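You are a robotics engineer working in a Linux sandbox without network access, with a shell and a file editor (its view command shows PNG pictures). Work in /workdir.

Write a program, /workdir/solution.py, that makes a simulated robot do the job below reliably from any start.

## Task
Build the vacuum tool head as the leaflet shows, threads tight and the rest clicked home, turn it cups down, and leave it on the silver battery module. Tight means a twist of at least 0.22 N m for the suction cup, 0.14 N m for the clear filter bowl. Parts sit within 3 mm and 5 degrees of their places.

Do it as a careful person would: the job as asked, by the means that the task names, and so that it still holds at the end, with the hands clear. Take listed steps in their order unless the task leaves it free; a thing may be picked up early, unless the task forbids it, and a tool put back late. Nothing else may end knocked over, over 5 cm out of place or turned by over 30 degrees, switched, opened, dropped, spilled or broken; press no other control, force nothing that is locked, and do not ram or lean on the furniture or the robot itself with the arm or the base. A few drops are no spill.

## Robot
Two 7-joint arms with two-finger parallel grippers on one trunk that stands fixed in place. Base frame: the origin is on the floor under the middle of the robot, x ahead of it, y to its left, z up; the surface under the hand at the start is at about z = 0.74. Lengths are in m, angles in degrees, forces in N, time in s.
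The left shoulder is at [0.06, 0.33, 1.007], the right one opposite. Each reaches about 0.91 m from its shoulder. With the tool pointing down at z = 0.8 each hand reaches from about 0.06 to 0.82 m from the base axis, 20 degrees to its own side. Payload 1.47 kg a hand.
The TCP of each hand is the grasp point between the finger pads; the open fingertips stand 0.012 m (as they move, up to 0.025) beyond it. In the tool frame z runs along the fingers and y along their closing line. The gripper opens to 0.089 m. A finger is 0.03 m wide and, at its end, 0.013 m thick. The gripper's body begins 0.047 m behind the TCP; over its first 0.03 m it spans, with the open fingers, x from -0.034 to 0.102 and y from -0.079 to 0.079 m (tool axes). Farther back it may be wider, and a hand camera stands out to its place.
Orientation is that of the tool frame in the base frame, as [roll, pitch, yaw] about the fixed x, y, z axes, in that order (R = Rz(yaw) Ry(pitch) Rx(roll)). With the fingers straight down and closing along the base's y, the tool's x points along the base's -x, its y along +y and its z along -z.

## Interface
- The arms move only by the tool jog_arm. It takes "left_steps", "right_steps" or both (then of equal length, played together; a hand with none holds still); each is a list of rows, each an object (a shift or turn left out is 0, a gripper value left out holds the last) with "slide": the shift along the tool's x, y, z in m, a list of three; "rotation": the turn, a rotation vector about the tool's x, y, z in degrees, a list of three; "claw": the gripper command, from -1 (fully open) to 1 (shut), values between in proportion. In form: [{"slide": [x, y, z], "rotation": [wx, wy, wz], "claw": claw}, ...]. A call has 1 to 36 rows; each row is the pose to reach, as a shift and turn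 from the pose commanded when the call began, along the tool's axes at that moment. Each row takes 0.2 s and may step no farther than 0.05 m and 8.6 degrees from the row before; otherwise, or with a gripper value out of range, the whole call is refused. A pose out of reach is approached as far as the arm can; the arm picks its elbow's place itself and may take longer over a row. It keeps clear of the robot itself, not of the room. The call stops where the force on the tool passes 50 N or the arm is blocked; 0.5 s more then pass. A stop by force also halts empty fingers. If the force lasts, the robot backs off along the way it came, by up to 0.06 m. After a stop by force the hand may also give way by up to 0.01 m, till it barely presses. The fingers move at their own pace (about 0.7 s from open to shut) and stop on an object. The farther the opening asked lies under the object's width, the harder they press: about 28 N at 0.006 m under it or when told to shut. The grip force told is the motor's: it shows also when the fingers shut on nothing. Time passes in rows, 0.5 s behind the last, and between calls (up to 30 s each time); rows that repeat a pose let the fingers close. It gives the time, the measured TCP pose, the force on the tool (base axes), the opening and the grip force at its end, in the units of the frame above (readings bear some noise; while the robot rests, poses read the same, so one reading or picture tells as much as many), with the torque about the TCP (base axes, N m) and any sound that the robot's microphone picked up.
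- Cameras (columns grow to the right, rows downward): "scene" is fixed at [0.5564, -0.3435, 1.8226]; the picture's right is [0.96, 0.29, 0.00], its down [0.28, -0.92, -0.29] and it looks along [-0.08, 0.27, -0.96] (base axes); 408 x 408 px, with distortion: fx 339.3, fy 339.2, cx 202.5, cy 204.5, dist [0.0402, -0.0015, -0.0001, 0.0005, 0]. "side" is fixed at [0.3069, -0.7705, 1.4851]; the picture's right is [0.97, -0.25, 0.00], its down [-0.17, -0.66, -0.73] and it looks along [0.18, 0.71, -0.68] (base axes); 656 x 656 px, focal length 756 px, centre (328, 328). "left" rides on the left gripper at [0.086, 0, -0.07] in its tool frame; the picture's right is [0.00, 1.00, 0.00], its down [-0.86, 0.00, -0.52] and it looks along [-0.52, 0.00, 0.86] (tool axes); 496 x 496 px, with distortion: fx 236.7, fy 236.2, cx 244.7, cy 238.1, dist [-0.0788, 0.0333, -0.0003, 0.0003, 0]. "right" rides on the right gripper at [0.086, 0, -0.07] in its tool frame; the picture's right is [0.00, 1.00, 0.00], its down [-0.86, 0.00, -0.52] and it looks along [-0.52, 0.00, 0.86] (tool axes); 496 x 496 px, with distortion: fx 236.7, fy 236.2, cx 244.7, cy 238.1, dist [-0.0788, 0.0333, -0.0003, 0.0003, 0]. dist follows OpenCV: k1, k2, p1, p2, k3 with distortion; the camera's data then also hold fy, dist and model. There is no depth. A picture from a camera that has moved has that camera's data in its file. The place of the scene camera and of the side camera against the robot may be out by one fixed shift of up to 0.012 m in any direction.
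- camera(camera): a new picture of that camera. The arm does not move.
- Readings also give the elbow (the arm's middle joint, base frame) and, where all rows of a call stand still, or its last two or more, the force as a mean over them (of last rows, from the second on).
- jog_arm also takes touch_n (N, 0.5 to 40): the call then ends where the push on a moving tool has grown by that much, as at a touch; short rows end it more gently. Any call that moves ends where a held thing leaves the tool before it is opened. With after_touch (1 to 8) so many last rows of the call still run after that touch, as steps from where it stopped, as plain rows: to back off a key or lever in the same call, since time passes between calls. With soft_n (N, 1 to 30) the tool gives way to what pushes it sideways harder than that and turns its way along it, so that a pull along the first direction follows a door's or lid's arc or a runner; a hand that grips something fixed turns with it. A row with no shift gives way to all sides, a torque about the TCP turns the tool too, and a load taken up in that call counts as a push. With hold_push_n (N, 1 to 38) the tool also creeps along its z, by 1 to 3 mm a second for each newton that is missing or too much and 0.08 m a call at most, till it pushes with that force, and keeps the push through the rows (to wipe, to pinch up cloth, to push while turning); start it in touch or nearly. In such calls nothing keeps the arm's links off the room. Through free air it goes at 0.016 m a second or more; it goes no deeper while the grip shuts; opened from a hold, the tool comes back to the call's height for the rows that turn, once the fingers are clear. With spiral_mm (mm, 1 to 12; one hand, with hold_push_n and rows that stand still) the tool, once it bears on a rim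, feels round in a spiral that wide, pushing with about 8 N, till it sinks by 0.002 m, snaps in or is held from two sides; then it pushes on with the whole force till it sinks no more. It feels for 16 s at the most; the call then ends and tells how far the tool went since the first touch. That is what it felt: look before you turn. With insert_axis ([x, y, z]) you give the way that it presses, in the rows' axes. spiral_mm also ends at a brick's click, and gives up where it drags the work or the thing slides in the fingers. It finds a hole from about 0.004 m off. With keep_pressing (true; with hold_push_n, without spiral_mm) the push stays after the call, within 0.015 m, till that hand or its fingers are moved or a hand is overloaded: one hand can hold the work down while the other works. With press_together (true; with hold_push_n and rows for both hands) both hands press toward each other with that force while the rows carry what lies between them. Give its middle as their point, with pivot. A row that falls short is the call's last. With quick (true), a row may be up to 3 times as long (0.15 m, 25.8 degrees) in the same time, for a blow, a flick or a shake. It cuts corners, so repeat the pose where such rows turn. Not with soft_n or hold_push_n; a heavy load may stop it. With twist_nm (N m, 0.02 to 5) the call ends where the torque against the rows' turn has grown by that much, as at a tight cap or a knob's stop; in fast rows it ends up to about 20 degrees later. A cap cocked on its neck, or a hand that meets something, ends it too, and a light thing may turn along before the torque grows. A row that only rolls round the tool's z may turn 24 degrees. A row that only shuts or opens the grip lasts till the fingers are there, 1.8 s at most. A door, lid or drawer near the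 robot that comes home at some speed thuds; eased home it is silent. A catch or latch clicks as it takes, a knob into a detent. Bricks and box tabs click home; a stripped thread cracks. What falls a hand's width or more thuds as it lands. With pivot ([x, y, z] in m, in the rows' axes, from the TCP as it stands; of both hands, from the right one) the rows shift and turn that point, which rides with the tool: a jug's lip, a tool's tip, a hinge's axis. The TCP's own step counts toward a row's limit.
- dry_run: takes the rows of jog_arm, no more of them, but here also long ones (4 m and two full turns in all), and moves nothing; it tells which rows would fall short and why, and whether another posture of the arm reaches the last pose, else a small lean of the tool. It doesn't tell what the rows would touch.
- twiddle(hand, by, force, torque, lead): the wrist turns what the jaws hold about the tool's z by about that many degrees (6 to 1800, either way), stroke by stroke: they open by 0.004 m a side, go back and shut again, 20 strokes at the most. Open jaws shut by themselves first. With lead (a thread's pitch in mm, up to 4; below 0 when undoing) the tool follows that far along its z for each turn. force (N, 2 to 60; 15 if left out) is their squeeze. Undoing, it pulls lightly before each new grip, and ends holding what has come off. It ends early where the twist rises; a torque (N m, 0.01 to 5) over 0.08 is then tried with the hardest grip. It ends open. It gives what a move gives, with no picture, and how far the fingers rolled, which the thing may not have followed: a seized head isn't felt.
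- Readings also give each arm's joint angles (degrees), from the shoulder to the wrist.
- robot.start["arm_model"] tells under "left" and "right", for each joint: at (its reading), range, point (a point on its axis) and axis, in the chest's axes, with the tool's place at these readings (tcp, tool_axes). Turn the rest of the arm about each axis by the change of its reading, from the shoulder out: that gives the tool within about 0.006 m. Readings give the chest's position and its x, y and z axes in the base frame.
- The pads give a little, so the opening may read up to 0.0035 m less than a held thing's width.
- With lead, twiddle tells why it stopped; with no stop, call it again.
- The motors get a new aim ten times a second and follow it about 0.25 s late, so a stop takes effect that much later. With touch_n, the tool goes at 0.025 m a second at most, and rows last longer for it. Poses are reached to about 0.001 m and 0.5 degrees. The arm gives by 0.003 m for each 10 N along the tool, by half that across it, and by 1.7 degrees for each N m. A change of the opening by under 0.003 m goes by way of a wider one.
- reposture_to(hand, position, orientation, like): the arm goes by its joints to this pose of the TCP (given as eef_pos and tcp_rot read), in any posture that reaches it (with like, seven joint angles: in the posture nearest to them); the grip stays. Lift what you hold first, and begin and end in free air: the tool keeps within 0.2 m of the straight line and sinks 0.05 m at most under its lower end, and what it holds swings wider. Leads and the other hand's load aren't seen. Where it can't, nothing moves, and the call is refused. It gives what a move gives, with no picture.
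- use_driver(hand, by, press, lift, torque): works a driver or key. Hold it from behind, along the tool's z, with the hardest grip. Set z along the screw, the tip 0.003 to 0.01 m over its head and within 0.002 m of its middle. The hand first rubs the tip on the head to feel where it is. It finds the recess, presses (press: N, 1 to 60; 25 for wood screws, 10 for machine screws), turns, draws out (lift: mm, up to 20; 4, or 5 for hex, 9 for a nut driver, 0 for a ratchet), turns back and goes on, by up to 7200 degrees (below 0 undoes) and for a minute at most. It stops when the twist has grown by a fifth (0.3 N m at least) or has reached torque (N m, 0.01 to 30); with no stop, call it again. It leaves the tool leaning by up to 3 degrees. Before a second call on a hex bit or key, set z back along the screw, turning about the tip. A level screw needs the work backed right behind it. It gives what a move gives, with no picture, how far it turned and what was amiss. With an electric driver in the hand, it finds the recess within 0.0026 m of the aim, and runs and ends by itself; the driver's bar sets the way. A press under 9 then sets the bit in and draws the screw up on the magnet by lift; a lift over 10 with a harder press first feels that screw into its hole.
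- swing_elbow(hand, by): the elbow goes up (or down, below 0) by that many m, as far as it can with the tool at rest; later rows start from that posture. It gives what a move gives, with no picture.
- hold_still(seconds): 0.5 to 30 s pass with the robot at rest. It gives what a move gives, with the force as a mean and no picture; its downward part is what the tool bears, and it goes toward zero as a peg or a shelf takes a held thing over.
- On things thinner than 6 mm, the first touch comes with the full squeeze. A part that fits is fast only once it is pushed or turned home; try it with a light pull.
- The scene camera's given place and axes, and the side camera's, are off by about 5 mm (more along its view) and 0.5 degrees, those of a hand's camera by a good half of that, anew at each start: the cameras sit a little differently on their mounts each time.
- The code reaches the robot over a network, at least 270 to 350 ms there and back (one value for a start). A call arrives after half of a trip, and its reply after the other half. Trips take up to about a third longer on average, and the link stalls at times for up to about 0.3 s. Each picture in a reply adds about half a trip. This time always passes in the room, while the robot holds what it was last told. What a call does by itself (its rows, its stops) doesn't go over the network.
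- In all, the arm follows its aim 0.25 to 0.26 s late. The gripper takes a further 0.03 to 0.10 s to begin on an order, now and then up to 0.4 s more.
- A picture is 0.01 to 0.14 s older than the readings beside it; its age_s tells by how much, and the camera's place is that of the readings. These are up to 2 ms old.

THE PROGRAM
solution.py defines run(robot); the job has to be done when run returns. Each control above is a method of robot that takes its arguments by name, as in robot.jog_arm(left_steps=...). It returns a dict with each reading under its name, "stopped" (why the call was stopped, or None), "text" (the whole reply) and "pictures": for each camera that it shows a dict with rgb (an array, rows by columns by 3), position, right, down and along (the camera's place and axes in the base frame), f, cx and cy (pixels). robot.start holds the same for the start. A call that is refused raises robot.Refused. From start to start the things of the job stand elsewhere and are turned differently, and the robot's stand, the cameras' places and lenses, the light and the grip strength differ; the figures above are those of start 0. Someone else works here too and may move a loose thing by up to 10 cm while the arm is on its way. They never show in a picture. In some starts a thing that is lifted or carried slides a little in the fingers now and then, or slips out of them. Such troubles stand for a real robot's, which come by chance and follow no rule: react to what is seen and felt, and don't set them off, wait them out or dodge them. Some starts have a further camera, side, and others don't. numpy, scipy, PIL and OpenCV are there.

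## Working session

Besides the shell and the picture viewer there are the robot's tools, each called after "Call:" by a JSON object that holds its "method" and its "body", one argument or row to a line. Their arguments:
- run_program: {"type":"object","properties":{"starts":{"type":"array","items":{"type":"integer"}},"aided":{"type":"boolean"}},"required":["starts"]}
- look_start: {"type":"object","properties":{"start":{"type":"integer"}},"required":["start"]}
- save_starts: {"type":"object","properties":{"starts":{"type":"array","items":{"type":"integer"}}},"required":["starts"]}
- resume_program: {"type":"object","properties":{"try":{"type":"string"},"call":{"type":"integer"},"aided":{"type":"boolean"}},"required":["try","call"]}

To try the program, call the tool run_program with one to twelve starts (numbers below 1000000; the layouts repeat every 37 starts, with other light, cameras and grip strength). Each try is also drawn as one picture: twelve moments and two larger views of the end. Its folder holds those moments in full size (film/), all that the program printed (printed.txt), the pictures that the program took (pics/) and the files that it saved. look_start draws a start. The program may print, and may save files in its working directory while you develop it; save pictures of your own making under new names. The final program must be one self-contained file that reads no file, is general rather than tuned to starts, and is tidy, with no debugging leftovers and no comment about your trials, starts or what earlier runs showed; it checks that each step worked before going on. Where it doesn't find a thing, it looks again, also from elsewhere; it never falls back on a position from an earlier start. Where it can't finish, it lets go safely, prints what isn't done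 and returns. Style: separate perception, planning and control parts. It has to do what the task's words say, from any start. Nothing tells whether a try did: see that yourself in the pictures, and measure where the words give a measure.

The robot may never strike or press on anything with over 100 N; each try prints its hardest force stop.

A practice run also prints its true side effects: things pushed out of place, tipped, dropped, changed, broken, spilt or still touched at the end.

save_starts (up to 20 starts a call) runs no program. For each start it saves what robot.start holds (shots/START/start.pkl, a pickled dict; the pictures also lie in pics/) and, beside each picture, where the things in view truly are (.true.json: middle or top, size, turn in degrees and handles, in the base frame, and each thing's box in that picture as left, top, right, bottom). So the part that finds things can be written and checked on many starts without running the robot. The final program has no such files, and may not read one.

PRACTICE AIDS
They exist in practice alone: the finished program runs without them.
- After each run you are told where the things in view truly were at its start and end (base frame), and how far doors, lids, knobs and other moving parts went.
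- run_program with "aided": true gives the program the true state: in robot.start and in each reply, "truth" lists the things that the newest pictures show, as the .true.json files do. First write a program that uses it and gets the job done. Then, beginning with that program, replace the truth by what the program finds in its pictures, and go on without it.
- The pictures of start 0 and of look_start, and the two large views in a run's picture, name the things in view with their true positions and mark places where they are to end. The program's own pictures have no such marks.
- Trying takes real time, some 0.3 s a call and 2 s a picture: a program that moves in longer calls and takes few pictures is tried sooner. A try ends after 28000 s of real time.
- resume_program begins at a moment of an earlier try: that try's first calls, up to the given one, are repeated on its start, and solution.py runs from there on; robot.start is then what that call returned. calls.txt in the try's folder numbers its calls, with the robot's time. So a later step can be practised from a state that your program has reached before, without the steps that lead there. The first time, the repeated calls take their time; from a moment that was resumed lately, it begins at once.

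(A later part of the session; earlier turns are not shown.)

```bash
cd /workdir && cat src/d_planning.py src/b_models.py
```

```text
# ======================================================================================
# Planning
# ======================================================================================

ARM_LENGTH, WRIST_LENGTH, WRIST_OFFSET, FOREARM_RADIUS = 0.649, 0.247, 0.076, 0.06
SWINGS = np.arange(-150, 151, 10)   # how far the camera may turn from pointing away from the shoulder
TRAVEL_Z = BENCH_Z + 0.17
HOVER = 0.05
SLIDE = 0.02                                # how far a part may slide down in the fingers
CARRY_Z = BENCH_Z + 0.045 + SLIDE           # the underside of a carried part stays over any other loose part
HANDOVER_Z, LOOKOUT_Z = BENCH_Z + 0.25, BENCH_Z + 0.31
PICK_PLAY, RELEASE_PLAY = 0.016, 0.012      # how much wider than a part the fingers open
TIGHT_PLAY, BRUSH = 0.006, 0.003            # in a tight spot they open less, and may brush past things
PAD_INSET = 0.008                           # from the fingertips to where the pads should bear


# -------------------------------------------------------------------- reach and room

def spare_reach(shoulder, pose):
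    """How much farther the arm could stretch at this tool pose."""
    axis, outward = pose.R[:, 2], pose.p - shoulder
    wrist = pose.p - WRIST_LENGTH * axis - WRIST_OFFSET * unit(outward - axis * (outward @ axis))
    return ARM_LENGTH - float(np.linalg.norm(wrist - shoulder))


def overhead(pose):
    return pose.shifted(UP * max(TRAVEL_Z - pose.p[2], 0))


def at_height(pose, z):
    return Pose((*pose.p[:2], z), pose.R)


def backed_off(pose, distance):
    return pose @ Pose(-UP * distance)


def plumb(pose):
    """The tool pose turned by the shortest way till the fingers point down."""
    axis = pose.R[:, 2]
    return pose.varied(np.r_[0, 0, 0, unit(np.cross(axis, -UP)) * np.radians(tilt_of(pose))])


def tilt_of(pose):
    return float(np.degrees(np.arccos(np.clip(-pose.R[2, 2], -1, 1))))


def in_reach(shoulder, pose, spare=0.01):
    """Whether the arm reaches the pose and the travelling height over it, without folding up."""
    return (min(spare_reach(shoulder, pose), spare_reach(shoulder, overhead(pose))) > spare
            and apart(pose.p - WRIST_LENGTH * pose.R[:, 2], shoulder) > 0.19)


def drawn_in(shoulder, pose):
    """The pose, drawn toward the shoulder as far as the arm needs."""
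    return pose.shifted(unit((shoulder - pose.p) * [1, 1, 0]) * 1.1 * max(0.005 - spare_reach(shoulder, pose), 0))


@lru_cache
def hand_points(opening):
    solids = gripper_solids(opening)
    return np.concatenate([solid.filled(0.007 if index < 4 else 0.016) for index, solid in enumerate(solids)])


def forearm_points(shoulder, tool):
    """Points inside the wrist and the near half of the forearm, which bulge along the wrist's hinge."""
    axis = tool.R[:, 2]
    along = unit(tool.p - WRIST_LENGTH * axis - shoulder - UP * 0.2)
    hinge = unit(np.cross(along, axis))
    wrist = tool.p - WRIST_LENGTH * axis - WRIST_OFFSET * np.cross(axis, hinge)
    return np.array([wrist - along * back + hinge * side for back, side in product((0, 0.07, 0.14), (-0.06, 0, 0.06))])


def gap(points, obstacles, limit):
    """The least distance, up to the limit, between the points and the obstacles."""
    least = limit
    for body in obstacles:
        near = points[((points > body.corners.min(0) - limit) & (points < body.corners.max(0) + limit)).all(1)]
        least = min(least, body.distance(near).min()) if len(near) else least
    return least


def clearance(hand, tool, opening, obstacles, load=None):
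    """The least distance, up to 20 mm, between the obstacles and the arm with its load at this tool pose."""
    points = tool(hand_points(opening))
    points = points if load is None else np.r_[points, load.body.corners]
    forearm = gap(forearm_points(hand.shoulder, tool), obstacles, FOREARM_RADIUS + 0.02) - FOREARM_RADIUS
    return min(points[:, 2].min() - BENCH_Z + 0.01, gap(points, obstacles, 0.02), forearm)


def yaws_at(hand, point):
    return heading(point - hand.shoulder) + SWINGS


def effort(hand, pose, opening, obstacles, least_room=MM):
    """What a tool pose costs: more if it is turned, tilted or tight, and without end if it will not do."""
    swing = abs(hand.swing_of(pose))
    if swing > SWINGS[-1] + 5 or not in_reach(hand.shoulder, pose):
        return np.inf
    room = clearance(hand, pose, opening, obstacles)
    return swing / 400 + tilt_of(pose) / 40 + 1.5 * max(1 - room / 0.012, 0) ** 2 if room > least_room else np.inf


@dataclass
class Approach:
    """A tool pose at which a hand can get at the work."""
    hand: object
    pose: Pose
    cost: float

    def resembles(self, other):
        change = self.pose.change_to(other.pose)
        return self.hand is other.hand and np.linalg.norm(change[:3]) < 0.02 and np.linalg.norm(change[3:]) < 0.6


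def approaches(hand, poses, opening, obstacles, least_room=MM):
    return [Approach(hand, pose, effort(hand, pose, opening, obstacles, least_room)) for pose in poses]


def skimming(route, grip, obstacles):
    """The route lowered till hand and part pass just over the things, so that a part that slips does not fall far."""
    def is_free(tool):
        return clearance(grip.hand, tool, grip.width, obstacles, grip.part_at(tool.shifted(-UP * SLIDE / 2))) > 0.015

    sinks = []
    for pose in route:
        depths = np.arange(grip.part_at(pose).lowest - CARRY_Z, 0, -0.01)
        sinks.append(next((depth for depth in depths if is_free(pose.shifted(-UP * depth))), 0))
    rows_apart = np.abs(np.subtract.outer(range(len(route)), range(len(route))))
    sinks = (sinks + 0.025 * np.maximum(rows_apart - 1, 0)).min(1)
    return [pose.shifted(-UP * sink) for pose, sink in zip(route, sinks)]


def free_spots(bench, obstacles, near, wanted_room):
    """Places on the bench with room around them, the roomy ones near the given point first."""
    spots = Grid.points(BENCH_Z)[::5, ::5][(bench.bare & (bench.margins > 0.05))[::5, ::5]]
    room = np.min([body.distance(spots + UP * 0.02) for body in obstacles], axis=0)
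    cost = np.linalg.norm(spots - near, axis=1) + 4 * np.maximum(wanted_room - np.minimum(room, bench.margin(spots)), 0)
    return [spots[index] for index in np.argsort(cost) if room[index] > 0.035]


def stud_reach(frame, hands):
    """The spare reach of the nearer arm over the frame's farthest stud."""
    poses = [overhead(tool_pose(frame(np.array([x, y, 0]) * MM), 0)) for x, y in STUDS]
    return min(max(spare_reach(hand.shoulder, pose) for hand in hands) for pose in poses)


def handier_place(frame, hands, bench, obstacles):
    """The nearest pose that the frame can be slid to where all studs are well in reach; None if there is none."""
    underside = frame(PLATE.filled(0.01))
    shifts = [np.array([x, y, 0]) * 0.01 for x, y in product(range(-12, 1), range(-12, 13))]
    for shift in sorted(shifts, key=np.linalg.norm):
        swept = np.concatenate([underside + shift * share for share in (0.33, 0.67, 1)])
        if (stud_reach(frame.shifted(shift), hands) > 0.04 and bench.margin(underside + shift).min() > 0.01
                and min(body.distance(swept).min() for body in obstacles) > 0.02):
            return frame.shifted(shift)
    return None


def handover_point(bench):
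    """A point in front of the robot that is well over the bench."""
    points = np.array([(x, 0.05, HANDOVER_Z) for x in np.arange(0.42, 0.59, 0.02)])
    return points[np.minimum(bench.margin(points), 0.2).argmax()]


# -------------------------------------------------------------------- picking

@dataclass
class Pick(Approach):
    """A grasp of a part that is so wide there. The footing is the plane that it will be put down on."""
    opening: float
    part: Part
    width: float
    footing: Pose


def fingers_around(hand, poses, width, obstacles):
    """What it costs to get the fingers around something at these poses, and their opening for it."""
    for surcharge, (play, room) in enumerate(((PICK_PLAY, MM), (TIGHT_PLAY, MM), (TIGHT_PLAY, -BRUSH))):
        cost = max(effort(hand, pose, width + play, obstacles, room) for pose in poses)
        if cost < np.inf:
            break
    return cost + 2 * surcharge, width + play


def grasp_pose(kind, foot, yaw, tilt=0.0):
    """The tool pose that holds an upright part, its lowest finger corner staying over the part's foot."""
    cos, sin = np.cos(np.radians(tilt)), abs(np.sin(np.radians(tilt)))
    height = foot[2] + PAD_INSET * cos + max(kind.grip, 0.004 + FINGER_HALF_WIDTH * sin)
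    pads = tool_pose((foot[0], foot[1], height), yaw, tilt)
    return pads.shifted(-pads.R[:, 2] * (fingertip(kind.width) - PAD_INSET))


def upright_picks(part, hand, obstacles, tilts):
    kind, foot = part.kind, part.pose.p
    for tilt, yaw in product(tilts, yaws_at(hand, foot)):
        pose = grasp_pose(kind, foot, yaw, tilt)
        cost, opening = fingers_around(hand, [pose], kind.width, obstacles)
        yield Pick(hand, pose, cost + apart(hand.pose.p, foot), opening, part, kind.width, Pose(foot, turn("z", yaw)))


def fallen_pick(part, hand, obstacles, axes, up, aside=0.0):
    """The grasp with these tool axes, for putting the part down with the direction up turned upward."""
    kind, (across, closing, along) = part.kind, axes.T
    waist = part.pose(UP * kind.height * 0.75) if kind is CUP and not part.inverted else part.middle
    span = (part.body.corners - waist) @ closing
    waist, width = waist + closing * (span.max() + span.min()) / 2, round(np.ptp(span), 3)
    tips = waist + along * PAD_INSET + np.cross(closing, UP) * aside
    foot = (part.body.corners @ up).min()
    for direction, floor in ((UP, max(part.ground.level + 0.002, waist[2] - 0.012)), (up, foot + 0.002)):
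        lowest = tips @ direction - FINGER_HALF_WIDTH * abs(across @ direction)
        tips = tips + direction * max(floor - lowest, 0)
    pose = Pose(tips - along * fingertip(width), axes)
    footing = Pose(part.middle + up * (foot - part.middle @ up), np.c_[np.cross(up, closing), -closing, up])
    cost, opening = fingers_around(hand, [pose, pose.shifted(UP * 0.012)], width, obstacles)
    return Pick(hand, pose, cost + abs(aside) * 40 + apart(hand.shoulder, waist), opening, part, width, footing)


def righting_picks(part, hand, obstacles):
    """Grasps that lean so far over a lying part that the hand can stand it up; one that is
    upside down they turn onto its side."""
    axis = part.pose.R[:, 2]
    for yaw in yaws_at(hand, part.middle)[::3] if part.inverted else [heading(-axis)]:
        up = -turn("z", yaw)[:, 0] if part.inverted else axis
        axes = tool_pose(part.middle, yaw, min(15 + np.degrees(np.arccos(up[2])) / 2, 65)).R
        pick = fallen_pick(part, hand, obstacles, axes, up)
        if abs(hand.swing_of(pick.pose)) < 70 and pick.cost < 3:
            yield pick


def shifting_picks(part, hand, obstacles):
    """Grasps for moving a fallen part, as it lies, to a better place: across its axis or by its ends."""
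    axis = part.pose.R[:, 2]
    yaws = heading(axis) + np.arange(0, 360, 90 if abs(axis[2]) < 0.35 else 180)
    for yaw, tilt, aside in product(yaws_at(hand, part.middle)[::2] if part.inverted else yaws,
                                    (-20, 0, 20, 40), (-0.009, 0, 0.009)):
        yield fallen_pick(part, hand, obstacles, tool_pose(part.middle, yaw, tilt).R, UP, aside)


# -------------------------------------------------------------------- turning

def longest_arc(free):
    """The longest run of SWINGS that are free, as (highest, lowest); tightening goes from the first to the second."""
    best, first = (0, 0), None
    for swing, is_free in zip(SWINGS, free):
        first = (swing if first is None else first) if is_free else None
        if is_free and swing - first > best[0] - best[1]:
            best = (swing, first)
    return best


def turning_poses(hand, part, obstacles):
    """The hand's poses around the part at each of the SWINGS, and which of them are free."""
    poses = [grasp_pose(part.kind, part.pose.p, yaw) for yaw in yaws_at(hand, part.pose.p)]
    free = [clearance(hand, pose, part.kind.width + RELEASE_PLAY, obstacles) > 0.003 for pose in poses]
    return poses, np.array(free) & in_reach(hand.shoulder, poses[0], 0.002)


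@dataclass
class Stroke(Approach):
    """A hand at the start of its arc around a part."""
    arc: tuple


def stroke(hand, part, free):
    """The longest stroke through the free swings; the shorter it is, the more it costs."""
    arc = longest_arc(free)
    pose = grasp_pose(part.kind, part.pose.p, heading(part.pose.p - hand.shoulder) + arc[0])
    return Stroke(hand, pose, -min(arc[0] - arc[1], 170) / 100 if arc[0] - arc[1] >= 40 else np.inf, arc)


def lone_strokes(part, hands, obstacles):
    for hand in hands:
        way = stroke(hand, part, turning_poses(hand, part, obstacles)[1])
        way.cost += 2 * apart(hand.pose.p, part.pose.p)
        yield way


def arms_apart(one, pose, other, other_pose):
    """The least horizontal distance between the lines from two wrists to their shoulders."""
    shares = np.linspace(0, 1, 20)[:, None]
    a, b = (((tool.p - WRIST_LENGTH * tool.R[:, 2]) * (1 - shares) + hand.shoulder * shares)[:, :2]
            for hand, tool in ((one, pose), (other, other_pose)))
    return np.linalg.norm(a[:, None] - b, axis=2).min()


@dataclass
class Hold(Approach):
    """A hand on a part of the frame, and the stroke that this leaves to the other hand."""
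    stroke: Stroke


def holds(part, anchors, hands, obstacles):
    """The ways to hold one of the anchors while the other hand turns the part."""
    for turner, holder in (hands, hands[::-1]):
        poses, free = turning_poses(turner, part, obstacles)
        swept = np.concatenate([pose(hand_points(part.kind.width + RELEASE_PLAY)[::3]) for pose in poses])
        for anchor, tilt, swing in product(anchors if free.any() else (), (0, 25, 40, 55), range(-90, 91, 30)):
            opening = anchor.kind.width + PICK_PLAY
            pose = grasp_pose(anchor.kind, anchor.pose.p, heading(anchor.pose.p - holder.shoulder) + swing, tilt)
            between = arms_apart(turner, poses[0], holder, pose)
            possible = between > 0.15 and in_reach(holder.shoulder, pose, 0.015)
            room = clearance(holder, pose, opening, obstacles) if possible else 0
            if room > 0.004:
                between_hands = Body(gripper_solids(opening), pose).distance(swept).reshape(len(poses), -1).min(1)
                turning = stroke(turner, part, free & (between_hands > 0.03))
                cost = turning.cost - 4 * min(between, 0.25) - 50 * min(room, 0.007) + abs(swing) / 400 + tilt / 200
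                yield Hold(holder, pose, cost, turning)


# -------------------------------------------------------------------- handling the head

STAND_OFF = 0.12    # from how far the hand looks at a handle


@dataclass(eq=False)
class Handle:
    """A place where the fingers can hold the head."""
    tool: Pose          # in the frame's coordinates
    width: float
    opening: float
    slack: float        # how far short of that pose the fingertips may meet the head
    stance: Pose        # the frame's pose on the footing that the head is put down on
    name = "tool head"


def edge_handle(side):
    """A long edge of a head that lies on its side. It is put down leaning so far that it settles on its rails."""
    return Handle(Pose((-0.024, side * 0.048, 0.013), turn("x", side * 90)), 0.027, 0.052, 0.008,
                  Pose(UP * 0.0325, turn("x", side * 45)))


BY_FLANGE = Handle(Pose(R=turn("z", 90)), FLANGE.width, 0.066, 0.016, Pose(UP * HEAD_HEIGHT) @ TURNED_OVER)
BY_BOWL = Handle(grasp_pose(BOWL, np.array([-26, 0, PLATE_TOP]) * MM, 90), BOWL.width, 0.04, 0.004, Pose())
HANDLES = (BY_FLANGE, BY_BOWL, edge_handle(1), edge_handle(-1))


@dataclass
class HeadPick(Approach):
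    handle: Handle


def handle_effort(hand, pose, handle, obstacles):
    """What it costs to go in to a handle along the tool's axis, or out from it."""
    if tilt_of(pose) > 65:
        return np.inf
    return max(effort(hand, backed_off(pose, back), handle.opening, obstacles) for back in (0, STAND_OFF))


def head_picks(frame, hands, obstacles):
    for hand, handle, spin in product(hands, HANDLES, (Pose(), HALF_TURN)):
        pose = frame @ handle.tool @ spin
        detour = handle is not BY_FLANGE or hand.name != "right"
        yield HeadPick(hand, pose, handle_effort(hand, pose, handle, obstacles) + detour, handle)


def head_rests(grip, hands, bench, obstacles):
    """The ways to put the held head down on a roomy place of the bench that both hands reach."""
    near = np.r_[handover_point(bench)[:2], BENCH_Z]
    spots = [spot for spot in free_spots(bench, obstacles, near, 0.17)
             if all(in_reach(hand.shoulder, tool_pose((*spot[:2], HANDOVER_Z), 0), 0.025) for hand in hands)]
    for spot in spots[:30:2]:
        for yaw in yaws_at(grip.hand, spot)[::3]:
            pose = grip.tool_at(spot, yaw)
            plate = (pose @ grip.held)(PLATE.filled(0.02))
            if gap(plate, obstacles, 0.03) > 0.02 and bench.margin(plate).min() > 0.02:
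                cost = handle_effort(grip.hand, pose, grip.kind, obstacles) + 3 * apart(spot, near)
                yield Approach(grip.hand, pose, cost - 10 * min(bench.margin(plate).min(), gap(plate, obstacles, 0.08)))


# ======================================================================================
# What the things look like
# ======================================================================================

OTHER, BENCH, BLACK, GREY, WHITE, METAL, RED, ORANGE, YELLOW, BLUE, UNSEEN = range(11)


@dataclass(eq=False)
class Kind:
    """A kind of part, standing on z = 0 the way it goes onto the turned-over frame."""
    name: str
    colour: int         # the colour that it is found by
    solids: list
    height: float
    width: float        # where the fingers hold it
    grip: float         # height of the fingertips over its foot when it is held
    clicks: bool = False
    torque: float = 0   # the least twist of a tight thread; 0 if it is not screwed
    pitch: float = 0
    leans: tuple = (90, 180)    # how far from upright it can come to rest when it has fallen

    @property
    def radius(self):
        return max(max(solid.r0, solid.r1) for solid in self.solids)


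def bore(z, radius):
    """The mouth of a bore in an end face."""
    return Round(z - 0.01, z + 0.01, radius, rims=(1,))


FILTER = Kind("white filter", WHITE, [Round(0, 23.3, 9.2, colours=(WHITE, GREY)), bore(0, 4.4), bore(23.3, 4.4)],
              0.024, 0.018, 0.006, leans=(90,))
BOWL = Kind("clear filter bowl", BLUE,
            [Round(0, 8, 16.8, colours=(BLUE,)), Round(8, 36.6, 16.3, colours=(BLUE,), rims=(1,)), bore(0, 13)],
            0.038, 0.032, 0.014, torque=0.14, pitch=1.5 * MM)
EJECTOR = Kind("yellow ejector", YELLOW,
               [Round(0, 24.6, 9.5, colours=(YELLOW,)), Round(24.6, 34.2, 3.7)],
               0.035, 0.019, 0.008, clicks=True, leans=(90,))
SILENCER = Kind("black silencer", BLACK, [Round(0, 22.3, 8.85, colours=(BLACK,)), bore(0, 4.4)],
                0.024, 0.018, 0.006, clicks=True)
SENSOR = Kind("orange tipped sensor", ORANGE,
              [Round(0, 22.2, 7.8, rims=(0,)), Round(22.2, 34.9, 7.8, colours=(ORANGE,))],
              0.036, 0.016, 0.016, clicks=True)
SPACER = Kind("red spacer", RED, [Round(0, 39.6, 9.8, colours=(RED,)), bore(0, 5.2), bore(39.6, 5.2)],
              0.040, 0.020, 0.016, leans=(90,))
CUP = Kind("suction cup", BLACK,
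           [Round(0, 13, 12.1, rims=(0,)), Round(13, 18, 13.7, 18.2, colours=(BLACK,), rims=(1,)),
            Round(18, 23.3, 18.2, 16.8, colours=(BLACK,), rims=()),
            Round(23.3, 35.6, 16.8, 20, colours=(BLACK,), rims=(1,))],
           0.036, 0.040, 0.014, torque=0.22, pitch=1.25 * MM, leans=(73, 83, 180))
KINDS = (CUP, BOWL, SPACER, EJECTOR, SENSOR, FILTER, SILENCER)
FLANGE = Kind("flange", ORANGE, [Round(0, 20, 21.3, colours=(ORANGE,))], 0.02, 0.044, 0.004)

# The frame lies turned over: z = 0 is the bench and x runs from the filter's end to the ejector's.
PLATE_TOP = 27
HEAD_HEIGHT = 0.103
STUDS = [(x, y) for x in (-82, 82) for y in (-34, 34)]
RINGS = [(9, -37), (9, 37)]
PLATE = Block((-99.5, -48.4, 23), (99.5, 48.4, 26.4), outlined=True)
RAILS = [Block((-72, side * 24, 0), (72, side * 46, 23)) for side in (-1, 1)]
SOCKETS = [Round(26.4, 37, 11.3, at=at) for at in RINGS]
FITTINGS = [Round(26.4, 32.1, 11.3, at=(-26, 0)), Round(32.1, 46.5, 3.7, at=(-26, 0)),
            Round(26.4, 37.8, 4.8, at=(36, 0)), *SOCKETS, *(Round(26.4, 74.6, 3.8, at=at) for at in STUDS)]
FRAME = [PLATE, *RAILS, *FITTINGS]

# The head's top side, cups down: z = 0 is the top of the rails, with the flange between them.
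HEAD_TOP = [Block((-99.5, -48.4, -26.4), (99.5, 48.4, -23), outlined=True), Round(-23, -3, 21.3, rims=(1,))]
TURNED_OVER, HALF_TURN = Pose(R=turn("x", 180)), Pose(R=turn("z", 180))

# Points of the finished head that show a telling colour: the colours, how much each point counts, and the points.
HEAD_MARKS = [((RED,), 1.5, [(x, y, z) for x, y in STUDS for z in (34, 47, 60)]),
              ((BLACK,), 1.0, [(x, y, z) for x, y in STUDS for z in (86, 98)]),
              ((ORANGE,), 2.0, [(x, y, 4) for x, y in ((12, 0), (-12, 0), (0, 12), (0, -12))]),
              ((BLUE,), 1.0, [(-26, 0, 38), (-26, 0, 56), *product((-55, -35, 35, 55), (-8, 8), [13])]),
              ((YELLOW,), 1.0, [(36, 0, 34), (36, 0, 46)]),
              ((GREY, WHITE), 0.6, [*product((-92, 92), (-15, 15), [25]), *product((-55, 0, 55), (-38, 38), [25])])]

MODULE_HEIGHT = 0.097
MODULE = [Block((-124.3, -74.7, 0), (124.3, 74.7, 95.8), outlined=True),
          Block((-139.2, -73.8, 0), (139.2, 73.8, 93), outlined=True), Block((-158, -92, 0), (158, 92, 30))]


@dataclass(eq=False)
class Seat:
    """A place on the frame. Heights of the part's foot, in millimetres: mouth is where it meets what
    it goes onto, home is where it ends, and a screwed part first comes to rest higher by its thread."""
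    kind: Kind
    at: tuple
    mouth: float
    home: float
    thread: float = 0
    height: float = None    # where its part is now; None while the seat is empty
    tight: bool = False

    def point(self, height):
        return np.array([*self.at, height]) * MM


def leaflet_seats():
    """The seats in the leaflet's order."""
    return ([Seat(FILTER, (-26, 0), 48, 34), Seat(BOWL, (-26, 0), 58, PLATE_TOP, thread=4.6),
             Seat(EJECTOR, (36, 0), 39, PLATE_TOP), Seat(SILENCER, (36, 0), 62, 53)]
            + [Seat(SENSOR, at, 38, PLATE_TOP) for at in RINGS] + [Seat(SPACER, at, 76, PLATE_TOP) for at in STUDS]
            + [Seat(CUP, at, 76, 67, thread=5) for at in STUDS])


FULL_OPENING = 0.089
FINGER_HALF_WIDTH = 0.015


def fingertip(opening):
    """How far the fingertips stand beyond the TCP; they swing on links 55 mm long."""
    return 0.025 - 0.055 + np.sqrt(0.055 ** 2 - (opening / 2 - 0.0085) ** 2)


def gripper_solids(opening):
    """Fingers and links, then palm, wrist and camera, in the tool frame."""
    gap, tip = opening / 2 / MM, fingertip(opening) / MM
    solids = []
    for side in (-1, 1):
        solids += [Block((-15.5, side * gap, tip - 42), (15.5, side * (gap + 13), tip)),
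                   Block((-15.5, side * gap, -50), (15.5, side * (gap + 27), tip - 36))]
    span = max(gap + 35, 58)
    return solids + [Block((-20, -span, -90), (20, span, -47)), Block((-36, -48, -170), (36, 48, -47)),
                     Block((-78, -25, -170), (-36, 25, -100)), Block((64, -24, -100), (110, 24, -47)),
                     Block((-48, -48, -300), (48, 48, -170))]
```

```bash
cd /workdir && cat src/c_perception.py
```

```text
# ======================================================================================
# Perception
# ======================================================================================

BENCH_RGB = np.array([70.0, 105.0, 105.0])
CAMERA_IN_TOOL = Pose((0.086, 0, -0.07), np.array([[0, 1, 0], [-0.8564, 0, -0.5163], [-0.5163, 0, 0.8564]]).T)


def bench_colour(rgb):
    """The bench's colour in this picture, which sets the white balance; None if little of it shows."""
    pixels = rgb[::2, ::2].reshape(-1, 3).astype(np.float32)
    r, g, b = pixels.T
    teal = (g > 1.18 * r) & (b > 1.1 * r) & (b < 1.2 * g) & (g > 35)
    if teal.sum() < 800:
        return None
    pixels = pixels[teal]
    return np.median(pixels[pixels[:, 1] >= np.percentile(pixels[:, 1], 30)], axis=0)


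def colour_labels(balanced):
    r, g, b = cv2.GaussianBlur(balanced, (0, 0), 0.7).transpose(2, 0, 1) + 6
    redness, blueness = r / g, b / g
    plain = (blueness > 0.8) & (blueness < 1.16) & (redness < 1.25)
    rules = [((redness > 1.6) & (blueness > np.where(redness > 2.9, 0.6, 0.76)) & (r > 28), RED),
             ((redness > 1.4) & (blueness <= 0.76) & (r > 70), ORANGE),
             ((redness > 0.85) & (redness <= 1.4) & (blueness < 0.68) & (g > 60), YELLOW),
             ((blueness >= 1.16) & (redness < 1.0) & (b > 55), BLUE),
             ((g < 48) | (plain & (redness > 0.8) & (g < 84)), BLACK),
             (plain & (redness <= 0.8), BENCH),
             (plain & (g > 125), WHITE),
             (plain, GREY)]
    return np.select([rule for rule, _ in rules], [label for _, label in rules], OTHER).astype(np.uint8)


class View:
    """A hand camera's picture. The camera's true place is its stated one times its mount."""

    def __init__(self, picture, mount, balance, opening):
        self.mount = mount
        axes = np.array([picture["right"], picture["down"], picture["along"]]).T
        self.stated = Pose(picture["position"], Rotation.from_matrix(axes).as_matrix())
        self.focal = np.array([picture["f"], picture.get("fy", picture["f"])])
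        self.centre = np.array([picture["cx"], picture["cy"]])
        self.distortion = np.array(picture.get("dist", np.zeros(5)), float)
        self.image = (picture["rgb"] * (BENCH_RGB / balance)).astype(np.float32)
        self.labels = colour_labels(self.image)
        self.glare = picture["rgb"].max(2) > 245
        self.tool = self.stated @ CAMERA_IN_TOOL.inverse()
        self.gripper = Body(gripper_solids(opening)[:6], self.tool)

    @property
    def pose(self):
        return self.stated @ self.mount.pose

    def lens(self, seen):
        """Pixels of points given in the camera's frame."""
        flat = np.clip(seen[..., :2] / np.maximum(seen[..., 2:], 1e-3), -3, 3)
        x, y = flat[..., 0], flat[..., 1]
        r = x * x + y * y
        k1, k2, p1, p2, k3 = self.distortion
        radial = 1 + r * (k1 + r * (k2 + r * k3))
        bent = np.stack([x * radial + 2 * p1 * x * y + p2 * (r + 2 * x * x),
                         y * radial + p1 * (r + 2 * y * y) + 2 * p2 * x * y], -1)
        return bent * self.focal + self.centre

    def project(self, points):
        return self.lens(self.pose.inverse()(points))

    def on_level(self, pixel, z):
        """The point at height z that a pixel shows; None if its ray does not go down."""
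        flat = (np.array(pixel, float) - self.centre) / self.focal
        flat = cv2.undistortPoints(flat.reshape(1, 1, 2), np.eye(3), self.distortion).ravel()
        pose = self.pose
        ray = pose.R @ np.r_[flat, 1]
        return pose.p + ray * (z - pose.p[2]) / ray[2] if ray[2] < -0.2 else None

    def inside(self, pixels, border=0):
        size = np.array(self.labels.shape[::-1])
        return ((pixels >= border) & (pixels <= size - 1 - border)).all(-1)

    def shows(self, points, blockers=(), margin=MM):
        """Which points are in the picture and hidden neither by the hand nor by the blockers."""
        pixels = self.project(points)
        free, eye = self.inside(pixels, 4), self.pose.p
        free[free] = ~self.gripper.hides(eye, points[free], margin)
        for body in blockers:
            outline = self.project(body.corners)
            near = free & ((pixels > outline.min(0) - 6) & (pixels < outline.max(0) + 6)).all(1)
            if near.any():
                free[near] = ~body.hides(eye, points[near], margin)
        return free

    def labels_at(self, points):
        pixels = np.rint(self.project(points)).astype(int)
        within = self.inside(pixels)
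        found = np.full(within.shape, UNSEEN, np.uint8)
        found[within] = self.labels[pixels[within][:, 1], pixels[within][:, 0]]
        return found

    def paint(self, canvas, body, grow=0, by_solid=False):
        """Draws the body's solids on a canvas of the picture's size, the far ones first."""
        eye = self.pose.p
        outlines = [body.pose(solid.corners) for solid in body.solids]
        for index in np.argsort([-np.linalg.norm(points.mean(0) - eye) for points in outlines]):
            hull = cv2.convexHull(np.rint(self.project(outlines[index]) * 16).astype(np.int32))
            cv2.fillConvexPoly(canvas, hull, int(index) + 1 if by_solid else 1, shift=4)
            if grow:
                cv2.polylines(canvas, [hull], True, 1, thickness=2 * grow, shift=4)
        return canvas

    def masked_labels(self, blockers, subject=None):
        """The colour labels, unseen where the hand or a blocker is, except where the subject stands in front."""
        covered, behind = np.zeros_like(self.labels), np.zeros_like(self.labels)
        for body in [self.gripper, *blockers]:
            is_behind = subject and not body.hides(self.pose.p, subject.corners, 0).any()
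            self.paint(behind if is_behind else covered, body, grow=2)
        if subject:
            covered |= behind & ~self.paint(np.zeros_like(behind), subject, grow=3)
        return np.where(covered > 0, UNSEEN, self.labels)

    def metal_apart(self, labels):
        """The labels with the pale ones sorted into the cold white of metal and the warm white of plastic."""
        _, g, b = cv2.GaussianBlur(self.image, (0, 0), 1.0).transpose(2, 0, 1) + 6
        pale = np.where((b > 0.972 * g) | self.glare, METAL, WHITE).astype(np.uint8)
        return np.where(np.isin(labels, (GREY, WHITE)), pale, labels)


@dataclass
class Mount:
    """How a camera sits off its stated place, in its own frame."""
    pose: Pose = field(default_factory=Pose)


# -------------------------------------------------------------------- fitting models to edges

def visible_edges(view, bodies, blockers, step):
    """The edges of the bodies that the view should show, as points and directions in the base frame."""
    eye = view.pose.p
    points, ways = [], []
    for body in bodies:
        local_eye = body.pose.inverse()(eye)
        for solid in body.solids:
            some_points, some_ways = solid.edges(local_eye, step)
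            points.append(body.pose(some_points))
            ways.append(some_ways @ body.pose.R.T)
    points, ways = np.concatenate(points), np.concatenate(ways)
    keep = view.shows(points, blockers)
    for body in bodies:
        keep[keep] = ~body.hides(eye, points[keep], -0.2 * MM)
    return points[keep], ways[keep]


def find_edges(view, points, ways, reach):
    """Searches across each model edge for the picture's edge: its pixel, the normal, and a weight."""
    pixels = view.project(points)
    along = unit(view.project(points + ways * 0.2 * MM) - pixels)
    normal = np.c_[along[:, 1], -along[:, 0]]
    offsets = np.arange(-reach - 1, reach + 1.01, 0.25)
    line = pixels[:, None] + normal[:, None] * offsets[None, :, None]
    profile = sum(cv2.remap(view.image, (line + along[:, None] * k).astype(np.float32), None, cv2.INTER_CUBIC,
                            borderMode=cv2.BORDER_REPLICATE) for k in (-1, 0, 1)) / 3
    slope, offsets = np.linalg.norm(profile[:, 4:] - profile[:, :-4], axis=2), offsets[2:-2]
    before, here, after = slope[:, :-2], slope[:, 1:-1], slope[:, 2:]
    peaks = here * ((here >= before) & (here > after))
    best = np.arange(len(points)), (peaks * np.exp(-(offsets[1:-1] / reach) ** 2)).argmax(1)
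    bend = np.minimum(before[best] - 2 * here[best] + after[best], -1e-6)
    offset = offsets[1:-1][best[1]] + 0.25 * np.clip(0.5 * (before[best] - after[best]) / bend, -1, 1)
    return pixels + normal * offset[:, None], normal, np.clip((peaks[best] - 4) / 14, 0, 1)


@dataclass
class Fit:
    pose: Pose
    support: float      # the share of the model's visible edge that the pictures bear out
    count: int          # how many edge points were in view


def best_fit(fits):
    return max(fits, key=lambda fit: fit.support * (fit.count > 80))


SLIDING = np.diag([0.03, 0.03, 0, 0, 0, 0])[:2]
SEATED = np.diag([0.0005, 0.0005, 0.005, 0, 0, 0])[:3]
PLANAR = np.diag([0.03, 0.03, 0, 0, 0, 0.3])[[0, 1, 5]]
TUMBLING = np.diag([0.03, 0.03, 0.005, 0.2, 0.2, 0.3])
SWAYING = np.diag([0.01, 0.01, 0.01, 0.05, 0.05, 0.05])
MOUNT_PLAY = np.diag([0.004, 0.004, 0.008, 0.006, 0.006, 0.006])


def fit_model(views, bodies_at, start, freedom, reaches, blockers=(), step=2 * MM, free_mount=False):
    """Moves a model till its edges lie on those of the pictures.

    bodies_at gives the model's bodies at a pose. Each row of freedom is a change of pose by one
    standard deviation. reaches are the search widths in pixels, one for each round. With free_mount
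    the mount that the views share is fitted too, and is left as fitted.
    """
    mount = views[0].mount
    first_mount, split = mount.pose, len(freedom)
    x = np.zeros(split + 6 * free_mount)

    def poses(x):
        return start.varied(x[:split] @ freedom), first_mount.varied(x[split:] @ MOUNT_PLAY) if free_mount else None

    def misses(x):
        (pose, mounted), across = poses(x), []
        for view, points, pixels, normal, _ in edges:
            in_camera = (view.stated @ (mounted or view.mount.pose)).inverse() @ pose
            across.append(((view.lens(in_camera(points)) - pixels) * normal).sum(1))
        return np.concatenate(across)

    for reach in reaches:
        pose, edges = poses(x)[0], []
        for view in views:
            points, ways = visible_edges(view, bodies_at(pose), blockers, step)
            if len(points):
                edges.append((view, pose.inverse()(points), *find_edges(view, points, ways, reach)))
        if not edges:
            return Fit(start, 0.0, 0)
        strength = np.concatenate([edge[4] for edge in edges])
        miss = misses(x)
        slopes = np.array([(misses(x + 1e-4 * axis) - miss) / 1e-4 for axis in np.eye(len(x))]).T
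        change = np.zeros(len(x))
        for scale in (reach / 2, reach / 3, reach / 4, reach / 4):
            weight = strength / (1 + ((miss + slopes @ change) / scale) ** 2) ** 2
            change = -np.linalg.solve(slopes.T @ (slopes * weight[:, None]) + np.eye(len(x)),
                                      slopes.T @ (miss * weight) + x)
        x = x + change
        if free_mount:
            mount.pose = poses(x)[1]
    support = float(np.mean((np.abs(misses(x)) < 0.8) * np.minimum(2 * strength, 1)))
    return Fit(poses(x)[0], support, len(strength))


# -------------------------------------------------------------------- the frame and the module

class Grid:
    """Square cells over the part of the room that the arms work in."""
    CELL = 0.005
    LOW, HIGH = np.array([0.2, -0.7]), np.array([1.05, 0.75])

    @classmethod
    def points(cls, z):
        x, y = (np.arange(low, high, cls.CELL) for low, high in zip(cls.LOW, cls.HIGH))
        return np.stack(np.broadcast_arrays(x[:, None], y[None, :], z), -1)

    @classmethod
    def labels(cls, view, z):
        """The view's colour labels laid on the level z."""
        pixels = view.project(cls.points(z)).astype(np.float32)
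        return cv2.remap(view.masked_labels(()), pixels, None, cv2.INTER_NEAREST, borderValue=UNSEEN)


def find_rectangles(views, z, half_size, band, count):
    """Likely poses of a pale rectangle at height z with bare bench in a band around it."""
    laid = np.array([Grid.labels(view, z) for view in views])
    seen = np.maximum((laid != UNSEEN).sum(0), 1)
    bench = ((laid == BENCH).sum(0) / seen).astype(np.float32)
    pale = (np.isin(laid, (GREY, WHITE)).sum(0) / seen).astype(np.float32)
    radius = int((np.hypot(*half_size) + band[1]) / Grid.CELL) + 1
    offsets = np.stack(np.mgrid[-radius:radius + 1, -radius:radius + 1], -1) * Grid.CELL
    yaws, scores = np.arange(0, 180, 5), []
    for yaw in yaws:
        beyond = (np.abs(offsets @ turn("z", yaw)[:2, :2]) - half_size).max(-1)
        within, around = (beyond < 0).astype(np.float32), ((beyond > band[0]) & (beyond < band[1])).astype(np.float32)
        scores.append(cv2.filter2D(pale - bench, -1, within / within.sum(), borderType=cv2.BORDER_CONSTANT)
                      + cv2.filter2D(bench - pale / 2, -1, around / around.sum(), borderType=cv2.BORDER_CONSTANT))
    best, best_yaw = np.max(scores, axis=0), yaws[np.argmax(scores, axis=0)]
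    places, found = Grid.points(BENCH_Z), []
    for _ in range(count):
        cell = np.unravel_index(best.argmax(), best.shape)
        found.append(Pose(places[cell], turn("z", best_yaw[cell])))
        best[np.linalg.norm(places - places[cell], axis=-1) < 0.06] = -np.inf
    return found


def search_frame(views, frame_at):
    """The frame's pose from wide views, or None."""
    fits = [fit_model(views, frame_at, Pose(guess.p, guess.R @ turn("z", flip)), PLANAR, (6, 4, 3, 2), step=3 * MM)
            for guess in find_rectangles(views, BENCH_Z + 0.026, (0.1, 0.049), (0.003, 0.02), 3) for flip in (0, 180)]

    def merit(fit):
        dark = [solid.surface(np.arange(12) * np.pi / 6, np.full(12, 0.7)) for solid in SOCKETS]
        labels = np.concatenate([view.labels_at(fit.pose(np.concatenate(dark))) for view in views])
        return fit.support + 0.3 * np.mean(labels == BLACK) if fit.count > 80 else 0

    best = max(fits, key=merit)
    return best.pose if merit(best) > 0.4 else None


def search_module(views):
    """The battery module's pose from wide views, or None."""
    guesses = find_rectangles(views, BENCH_Z + MODULE_HEIGHT, (0.137, 0.075), (0.004, 0.05), 2)
    fits = [fit_model(views, lambda pose: [Body(MODULE, pose)], guess @ Pose((along, 0, 0)), PLANAR, (8, 5, 3, 2),
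                      step=4 * MM) for guess, along in product(guesses, (-0.008, 0, 0.008))]
    best = best_fit(fits)
    note('module', best.pose.p * 1000, best.pose.yaw, '%.2f' % best.support, best.count)  # DEV
    return best.pose if best.support > 0.55 else None


def calibrate(views, frame_at, frame_pose):
    """Fits a hand camera's mount and the frame's pose together, from views around the frame."""
    return fit_model(views, frame_at, frame_pose, PLANAR, (12, 9, 6, 4, 3, 2, 1.5, 1.5), free_mount=True)


# -------------------------------------------------------------------- loose parts
< truncated lines 306-338 >
...(self):
        return self.pose.R[2, 2] > 0.95

    @property
    def inverted(self):
        return self.pose.R[2, 2] < -0.9

    @property
    def ground(self):
        return ON_PLATE if self.lowest > BENCH_Z + 0.018 else ON_BENCH


def resting(kind, place, lean, yaw):
    """A part resting with its middle over the place, its axis leaning from upright toward the yaw."""
    part = Part(kind, Pose(place, turn("z", yaw) @ turn("y", lean)))
    return Part(kind, part.pose.shifted(place - np.r_[part.middle[:2], part.lowest]))


def colour_match(view, labels, part, ground):
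    """How well the part's colours and outline agree with the labels; None if it is mostly unseen."""
    if not view.inside(view.project(part.middle), 3):
        return None
    drawn = view.paint(np.zeros_like(labels), part.body, by_solid=True)
    left, top, width, height = cv2.boundingRect(drawn)
    pad = 3 + max(width, height) // 5
    window = np.s_[max(top - pad, 0):top + height + pad, max(left - pad, 0):left + width + pad]
    drawn, labels = drawn[window], labels[window]
    depth = cv2.distanceTransform((drawn > 0).astype(np.uint8), cv2.DIST_L2, 3)
    beyond = cv2.distanceTransform((drawn == 0).astype(np.uint8), cv2.DIST_L2, 3)
    seen = labels != UNSEEN
    coloured, right = np.zeros_like(seen), np.zeros_like(seen)
    for index, solid in enumerate(part.kind.solids):
        if solid.colours:
            coloured |= (drawn == index + 1) & (depth > 1.5)
            right |= (drawn == index + 1) & np.isin(labels, solid.colours)
    around = (beyond > 1) & (beyond < pad) & seen
    if (coloured & seen).sum() < max(6, 0.6 * coloured.sum()) or around.sum() < 10:
        return None
    spill = np.mean(labels[around] == part.kind.colour)
    bare = np.mean(np.isin(labels[around], ground.colours))
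    return right[coloured & seen].mean() * max(1 - 1.5 * spill, 0) * min(1, 0.3 + 2 * bare)


class PartFinder:
    """Finds loose parts on one level in a set of views, leaving out what the blockers cover."""

    def __init__(self, views, blockers, ground, subject=None):
        self.views, self.blockers, self.ground = views, blockers, ground
        self.labels = [view.masked_labels(blockers, subject) for view in views]
        if METAL in ground.colours:
            self.labels = [view.metal_apart(labels) for view, labels in zip(views, self.labels)]

    def score(self, part):
        matches = [colour_match(view, labels, part, self.ground) for view, labels in zip(self.views, self.labels)]
        matches = sorted((match for match in matches if match is not None), reverse=True)
        if not matches:
            return 0.0
        return float(np.mean(matches[:max(2, len(matches) - 1)])) * (0.9 if len(matches) == 1 < len(self.views) else 1)

    def is_gone(self, part):
        """Whether some view shows bare bench where the part should be."""
        for view, labels in zip(self.views, self.labels):
            if view.inside(view.project(part.middle), 10):
                if np.mean(labels[view.paint(np.zeros_like(labels), part.body) > 0] == BENCH) > 0.7:
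                    return True
        return False

    def refine(self, part, freedom=None):
        if freedom is None:
            freedom = SLIDING if abs(part.pose.R[2, 2]) > 0.95 else PLANAR
        views = [view for view in self.views if view.inside(view.project(part.middle), 3)]
        if not views:
            return Part(part.kind, part.pose, 0.0)
        to_middle = Pose(UP * part.kind.height / 2)
        fit = fit_model(views, lambda pose: [Body(part.kind.solids, pose @ to_middle.inverse())], part.pose @ to_middle,
                        freedom, (4, 2.5, 1.5), self.blockers, step=1.5 * MM)
        fitted = Part(part.kind, fit.pose @ to_middle.inverse(), evidence=fit.count * (2 * fit.support - 1))
        fitted.score = self.score(fitted) * min(1, 0.2 + fit.support)
        return fitted

    def pinpoint(self, part):
        """The part's exact place, if it is within about a centimetre of where it is thought to be."""
        offsets = [np.array([x, y, 0]) * 0.004 for x, y in product(range(-2, 3), repeat=2) if abs(x * y) < 4]
        return likeliest([self.refine(Part(part.kind, part.pose.shifted(offset))) for offset in offsets])

    def patches(self, kind):
        """The views and centre pixels of the patches that have the kind's colour and about its size."""
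        for view, labels in zip(self.views, self.labels):
            mask = cv2.morphologyEx((labels == kind.colour).astype(np.uint8), cv2.MORPH_OPEN, np.ones((2, 2)))
            _, _, stats, centres = cv2.connectedComponentsWithStats(mask)
            for area, centre in zip(stats[1:, cv2.CC_STAT_AREA], centres[1:]):
                place = view.on_level(centre, self.ground.level + kind.height / 2)
                if place is None or (place[:2] < Grid.LOW).any() or (place[:2] > Grid.HIGH).any():
                    continue
                disc = np.pi * (kind.radius * view.focal[0] / np.linalg.norm(place - view.pose.p)) ** 2
                if 0.35 * disc < area < 10 * disc:
                    yield view, centre, place

    def guesses(self, kind, view, pixel, lean):
        """The likelier ways for a part to rest at that lean with its colour at the pixel."""
        coloured = [solid for solid in kind.solids if kind.colour in solid.colours]
        middle, top = (coloured[0].z0 + coloured[-1].z1) / 2, coloured[-1].z1
        guesses = []
        for yaw, height in product(range(0, 360, 20), [middle]) if lean % 180 else product([0], [middle, top]):
            pose = resting(kind, UP * self.ground.level, lean, yaw).pose
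            patch = pose(UP * height)
            guess = Part(kind, pose.shifted(view.on_level(pixel, patch[2]) - patch))
            guess.score = self.score(guess)
            guesses.append(guess)
        guesses.sort(key=lambda guess: -guess.score)
        return [guess for guess in guesses[:6] if guess.score > max(0.2, 0.8 * guesses[0].score)]

    def find(self, kind, leans, where, least):
        """The parts of the kind that rest at one of the leans, in places that pass the test where."""
        found = []
        for view, pixel, place in self.patches(kind):
            if where(place) and all(apart(place, part.middle) > 0.012 or part.score < 0.7 for part in found):
                fitted = [self.refine(guess) for lean in leans for guess in self.guesses(kind, view, pixel, lean)]
                if fitted and likeliest(fitted).score > least:
                    found.append(likeliest(fitted))
        return distinct(found)


def likeliest(parts):
    """Of readings of one thing that agree about equally well, the one that explains the most edges."""
    best = max(part.score for part in parts)
    return max((part for part in parts if part.score >= 0.88 * best), key=lambda part: part.evidence)


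def overlap(part, other):
    return apart(part.middle, other.middle) < 0.8 * (part.kind.radius + other.kind.radius)


def distinct(parts):
    """Of parts that claim the same place, keeps the likeliest; the surest come first."""
    kept = []
    while parts:
        surest = max(parts, key=lambda part: part.score)
        kept.append(likeliest([part for part in parts if overlap(part, surest)]))
        parts = [part for part in parts if not overlap(part, surest)]
    return kept


def fit_in_hand(view, kind, held):
    """Fits a held part's pose in the tool frame. It can slide and turn only along the pads."""
    x, y, z = view.tool.R.T
    freedom = np.array([[*x * MM, 0, 0, 0], [*y * 0.5 * MM, 0, 0, 0], [*z * 3 * MM, 0, 0, 0], [0, 0, 0, *y * 0.03]])
    fits = [fit_model([view], lambda pose: [Body(kind.solids, pose)], (view.tool @ held).shifted(-UP * sag * MM),
                      freedom, (4, 3, 2, 1.5, 1.5), step=MM) for sag in range(-4, 21, 4)]
    best = max(fits, key=lambda fit: fit.support)
    return Fit(view.tool.inverse() @ best.pose, best.support, best.count)


# -------------------------------------------------------------------- the finished head

def fit_head(views, head_at, frame):
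    """Fits the whole head near a pose of its frame."""
    return best_fit(fit_model(views, head_at, frame, SWAYING, reaches, step=3 * MM)
                    for reaches in ((5, 4, 2.5, 1.5), (16, 12, 8, 6, 4, 2.5, 1.5)))


class HeadFinder:
    """Finds the head however it rests: poses are drawn by lot, and those that match its colours best are varied."""
    POINTS = np.array([point for _, _, points in HEAD_MARKS for point in points]) * MM
    GROUPS = np.array([group for group, (_, _, points) in enumerate(HEAD_MARKS) for _ in points])
    EXTREMES = np.r_[RAILS[0].corners, RAILS[1].corners, [(x * MM, y * MM, HEAD_HEIGHT) for x, y in STUDS]]

    def __init__(self, views, blockers):
        self.views, self.finder = views, PartFinder(views, blockers, Ground(BENCH_Z + 0.05))
        self.random = np.random.default_rng(len(views))

    def merit_maps(self, labels, blur):
        """What a mark of each group gains at each pixel; the last map is for a mark behind the plate."""
        behind = -0.7 * (labels == BENCH)
        maps = [behind + weight * (np.isin(labels, colours) - 0.15 * (labels != UNSEEN))
                for colours, weight, _ in HEAD_MARKS] + [behind]
        return np.array([np.pad(cv2.GaussianBlur(each, (0, 0), blur)[1:-1, 1:-1], 1) for each in maps])

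    def merits(self, places, turns, blur):
        points, total = places[:, None] + self.POINTS @ turns.as_matrix().transpose(0, 2, 1), 0
        for view, labels in zip(self.views, self.finder.labels):
            sight = turns.inv().apply(view.pose.p - places)[:, None] - self.POINTS
            share = (0.025 - self.POINTS[:, 2:]) / sight[..., 2:]
            hidden = (share[..., 0] > 0) & (np.abs(self.POINTS + share * sight) < PLATE.high).all(-1)
            column, row = np.clip(view.project(points), 0, np.array(labels.shape[::-1]) - 1).astype(int).T
            total = total + self.merit_maps(labels, blur)[np.where(hidden, -1, self.GROUPS).T, row, column].sum(0)
        return total

    def draw(self, count):
        """Poses that rest on the bench or the module, with a spacer or the flange on a patch of its colour."""
        marks = {SPACER: [(x, y, 47) for x, y in STUDS], FLANGE: [(0, 0, 4)]}
        sights = [(view.pose.p, place - view.pose.p, np.array(marks[kind][index % len(marks[kind])]) * MM)
                  for kind in marks for view, _, place in self.finder.patches(kind) for index in range(4)]
        if not sights:
            raise Setback("the head is not to be seen")
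        eyes, rays, marks = np.array(sights)[self.random.integers(len(sights), size=count)].transpose(1, 0, 2)
        rolls = self.random.choice((0, 90, 180, 180, 270), count) + self.random.normal(0, 10, count)
        turns = Rotation.from_euler("xyz", np.c_[rolls, self.random.normal(0, 30, count),
                                                 self.random.uniform(0, 360, count)], degrees=True)
        marks, lowest = turns.apply(marks), (turns.as_matrix()[:, 2] @ self.EXTREMES.T).min(1)
        heights = BENCH_Z + self.random.choice((0, 0, MODULE_HEIGHT), count) - lowest + marks[:, 2]
        return eyes + rays * ((heights - eyes[:, 2]) / rays[:, 2])[:, None] - marks, turns

    def guesses(self, count):
        """The likeliest poses of the frame; no two are alike."""
        places, turns = self.draw(16000)
        best = np.argsort(-self.merits(places, turns, 6))[:100]
        places, turns = places[best], turns[best]
        for spread in 0.8 ** np.arange(10):
            changes = self.random.normal(0, spread, (100, 20, 6)) * (np.arange(20) > 0)[:, None]
            places = np.repeat(places, 20, axis=0) + 0.012 * changes[..., :3].reshape(-1, 3)
            turns = Rotation.from_rotvec(0.15 * changes[..., 3:].reshape(-1, 3)) * turns[np.repeat(range(100), 20)]
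            merits = self.merits(places, turns, 1.5 + 4 * spread)
            best = merits.reshape(100, 20).argmax(1) + 20 * np.arange(100)
            places, turns, merits = places[best], turns[best], merits[best]
        poses = []
        for index in np.argsort(-merits):
            pose = Pose(places[index], turns[index].as_matrix())
            if all(np.abs(pose(self.POINTS) - other(self.POINTS)).max() > 0.02 for other in poses[:count]):
                poses.append(pose)
        return poses[:count]


def search_head(views, head_at, blockers):
    """The best fit of the finished head, wherever and however it rests."""
    fit = best_fit(fit_head(views, head_at, guess) for guess in HeadFinder(views, blockers).guesses(4))
    return best_fit([fit, fit_head(views, head_at, fit.pose @ HALF_TURN)])


# -------------------------------------------------------------------- the bench and the leaflet

class Bench:
    """The cells that some view shows as bare bench, and how far each cell lies from the bench's edge."""

    def __init__(self, views):
        self.bare = np.any([Grid.labels(view, BENCH_Z) == BENCH for view in views], axis=0)
        wide = cv2.morphologyEx(self.bare.astype(np.uint8), cv2.MORPH_OPEN, np.ones((5, 5)))
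        _, patches, stats, _ = cv2.connectedComponentsWithStats(wide)
        largest = patches == 1 + stats[1:, cv2.CC_STAT_AREA].argmax()
        top = cv2.fillConvexPoly(np.zeros_like(wide), cv2.convexHull(cv2.findNonZero(largest.astype(np.uint8))), 1)
        self.margins = cv2.distanceTransform(np.pad(top, 1), cv2.DIST_L2, 3)[1:-1, 1:-1] * Grid.CELL

    def margin(self, points):
        cells = np.clip(np.rint((points[..., :2] - Grid.LOW) / Grid.CELL), 0, np.array(self.bare.shape) - 1).astype(int)
        return self.margins[cells[..., 0], cells[..., 1]]


def search_leaflet(views, bench, others):
    """The leaflet's stand as a slab leaning back from its front edge; None if it does not show."""
    places = Grid.points(BENCH_Z)
    pale = np.any([np.isin(Grid.labels(view, BENCH_Z), (GREY, WHITE)) for view in views], axis=0) & ~bench
    for body in others:
        pale &= body.distance(places.reshape(-1, 3) + UP * 0.02).reshape(pale.shape) > 0.03
    pale = cv2.morphologyEx(pale.astype(np.uint8), cv2.MORPH_OPEN, np.ones((9, 9))) > 0
    front = pale[8:] & ~pale[7:-1] & bench[6:-2] & bench[:-8]
    front &= (bench[::-1].cumsum(0)[::-1].max(1) > 0)[8:, None]
    columns = np.flatnonzero(front.any(0))
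    edge = places[8 + front.argmax(0)[columns], columns, :2]
    best = np.zeros((0, 2))
    for yaw in range(-30, 31):
        depth = edge @ turn("z", yaw)[:2, 0]
        together = np.abs(depth[:, None] - depth) < Grid.CELL
        if len(edge) and together.sum(1).max() > len(best):
            best, best_yaw = edge[together[together.sum(1).argmax()]], yaw
    if len(best) < 40:
        return None
    half = np.ptp(best[:, 1]) / 2 / MM + 10
    middle = np.r_[(best.min(0) + best.max(0)) / 2, BENCH_Z]
    return Body([Block((0, -half, 0), (100, half, 305))], Pose(middle, turn("z", best_yaw) @ turn("y", 29)))
```

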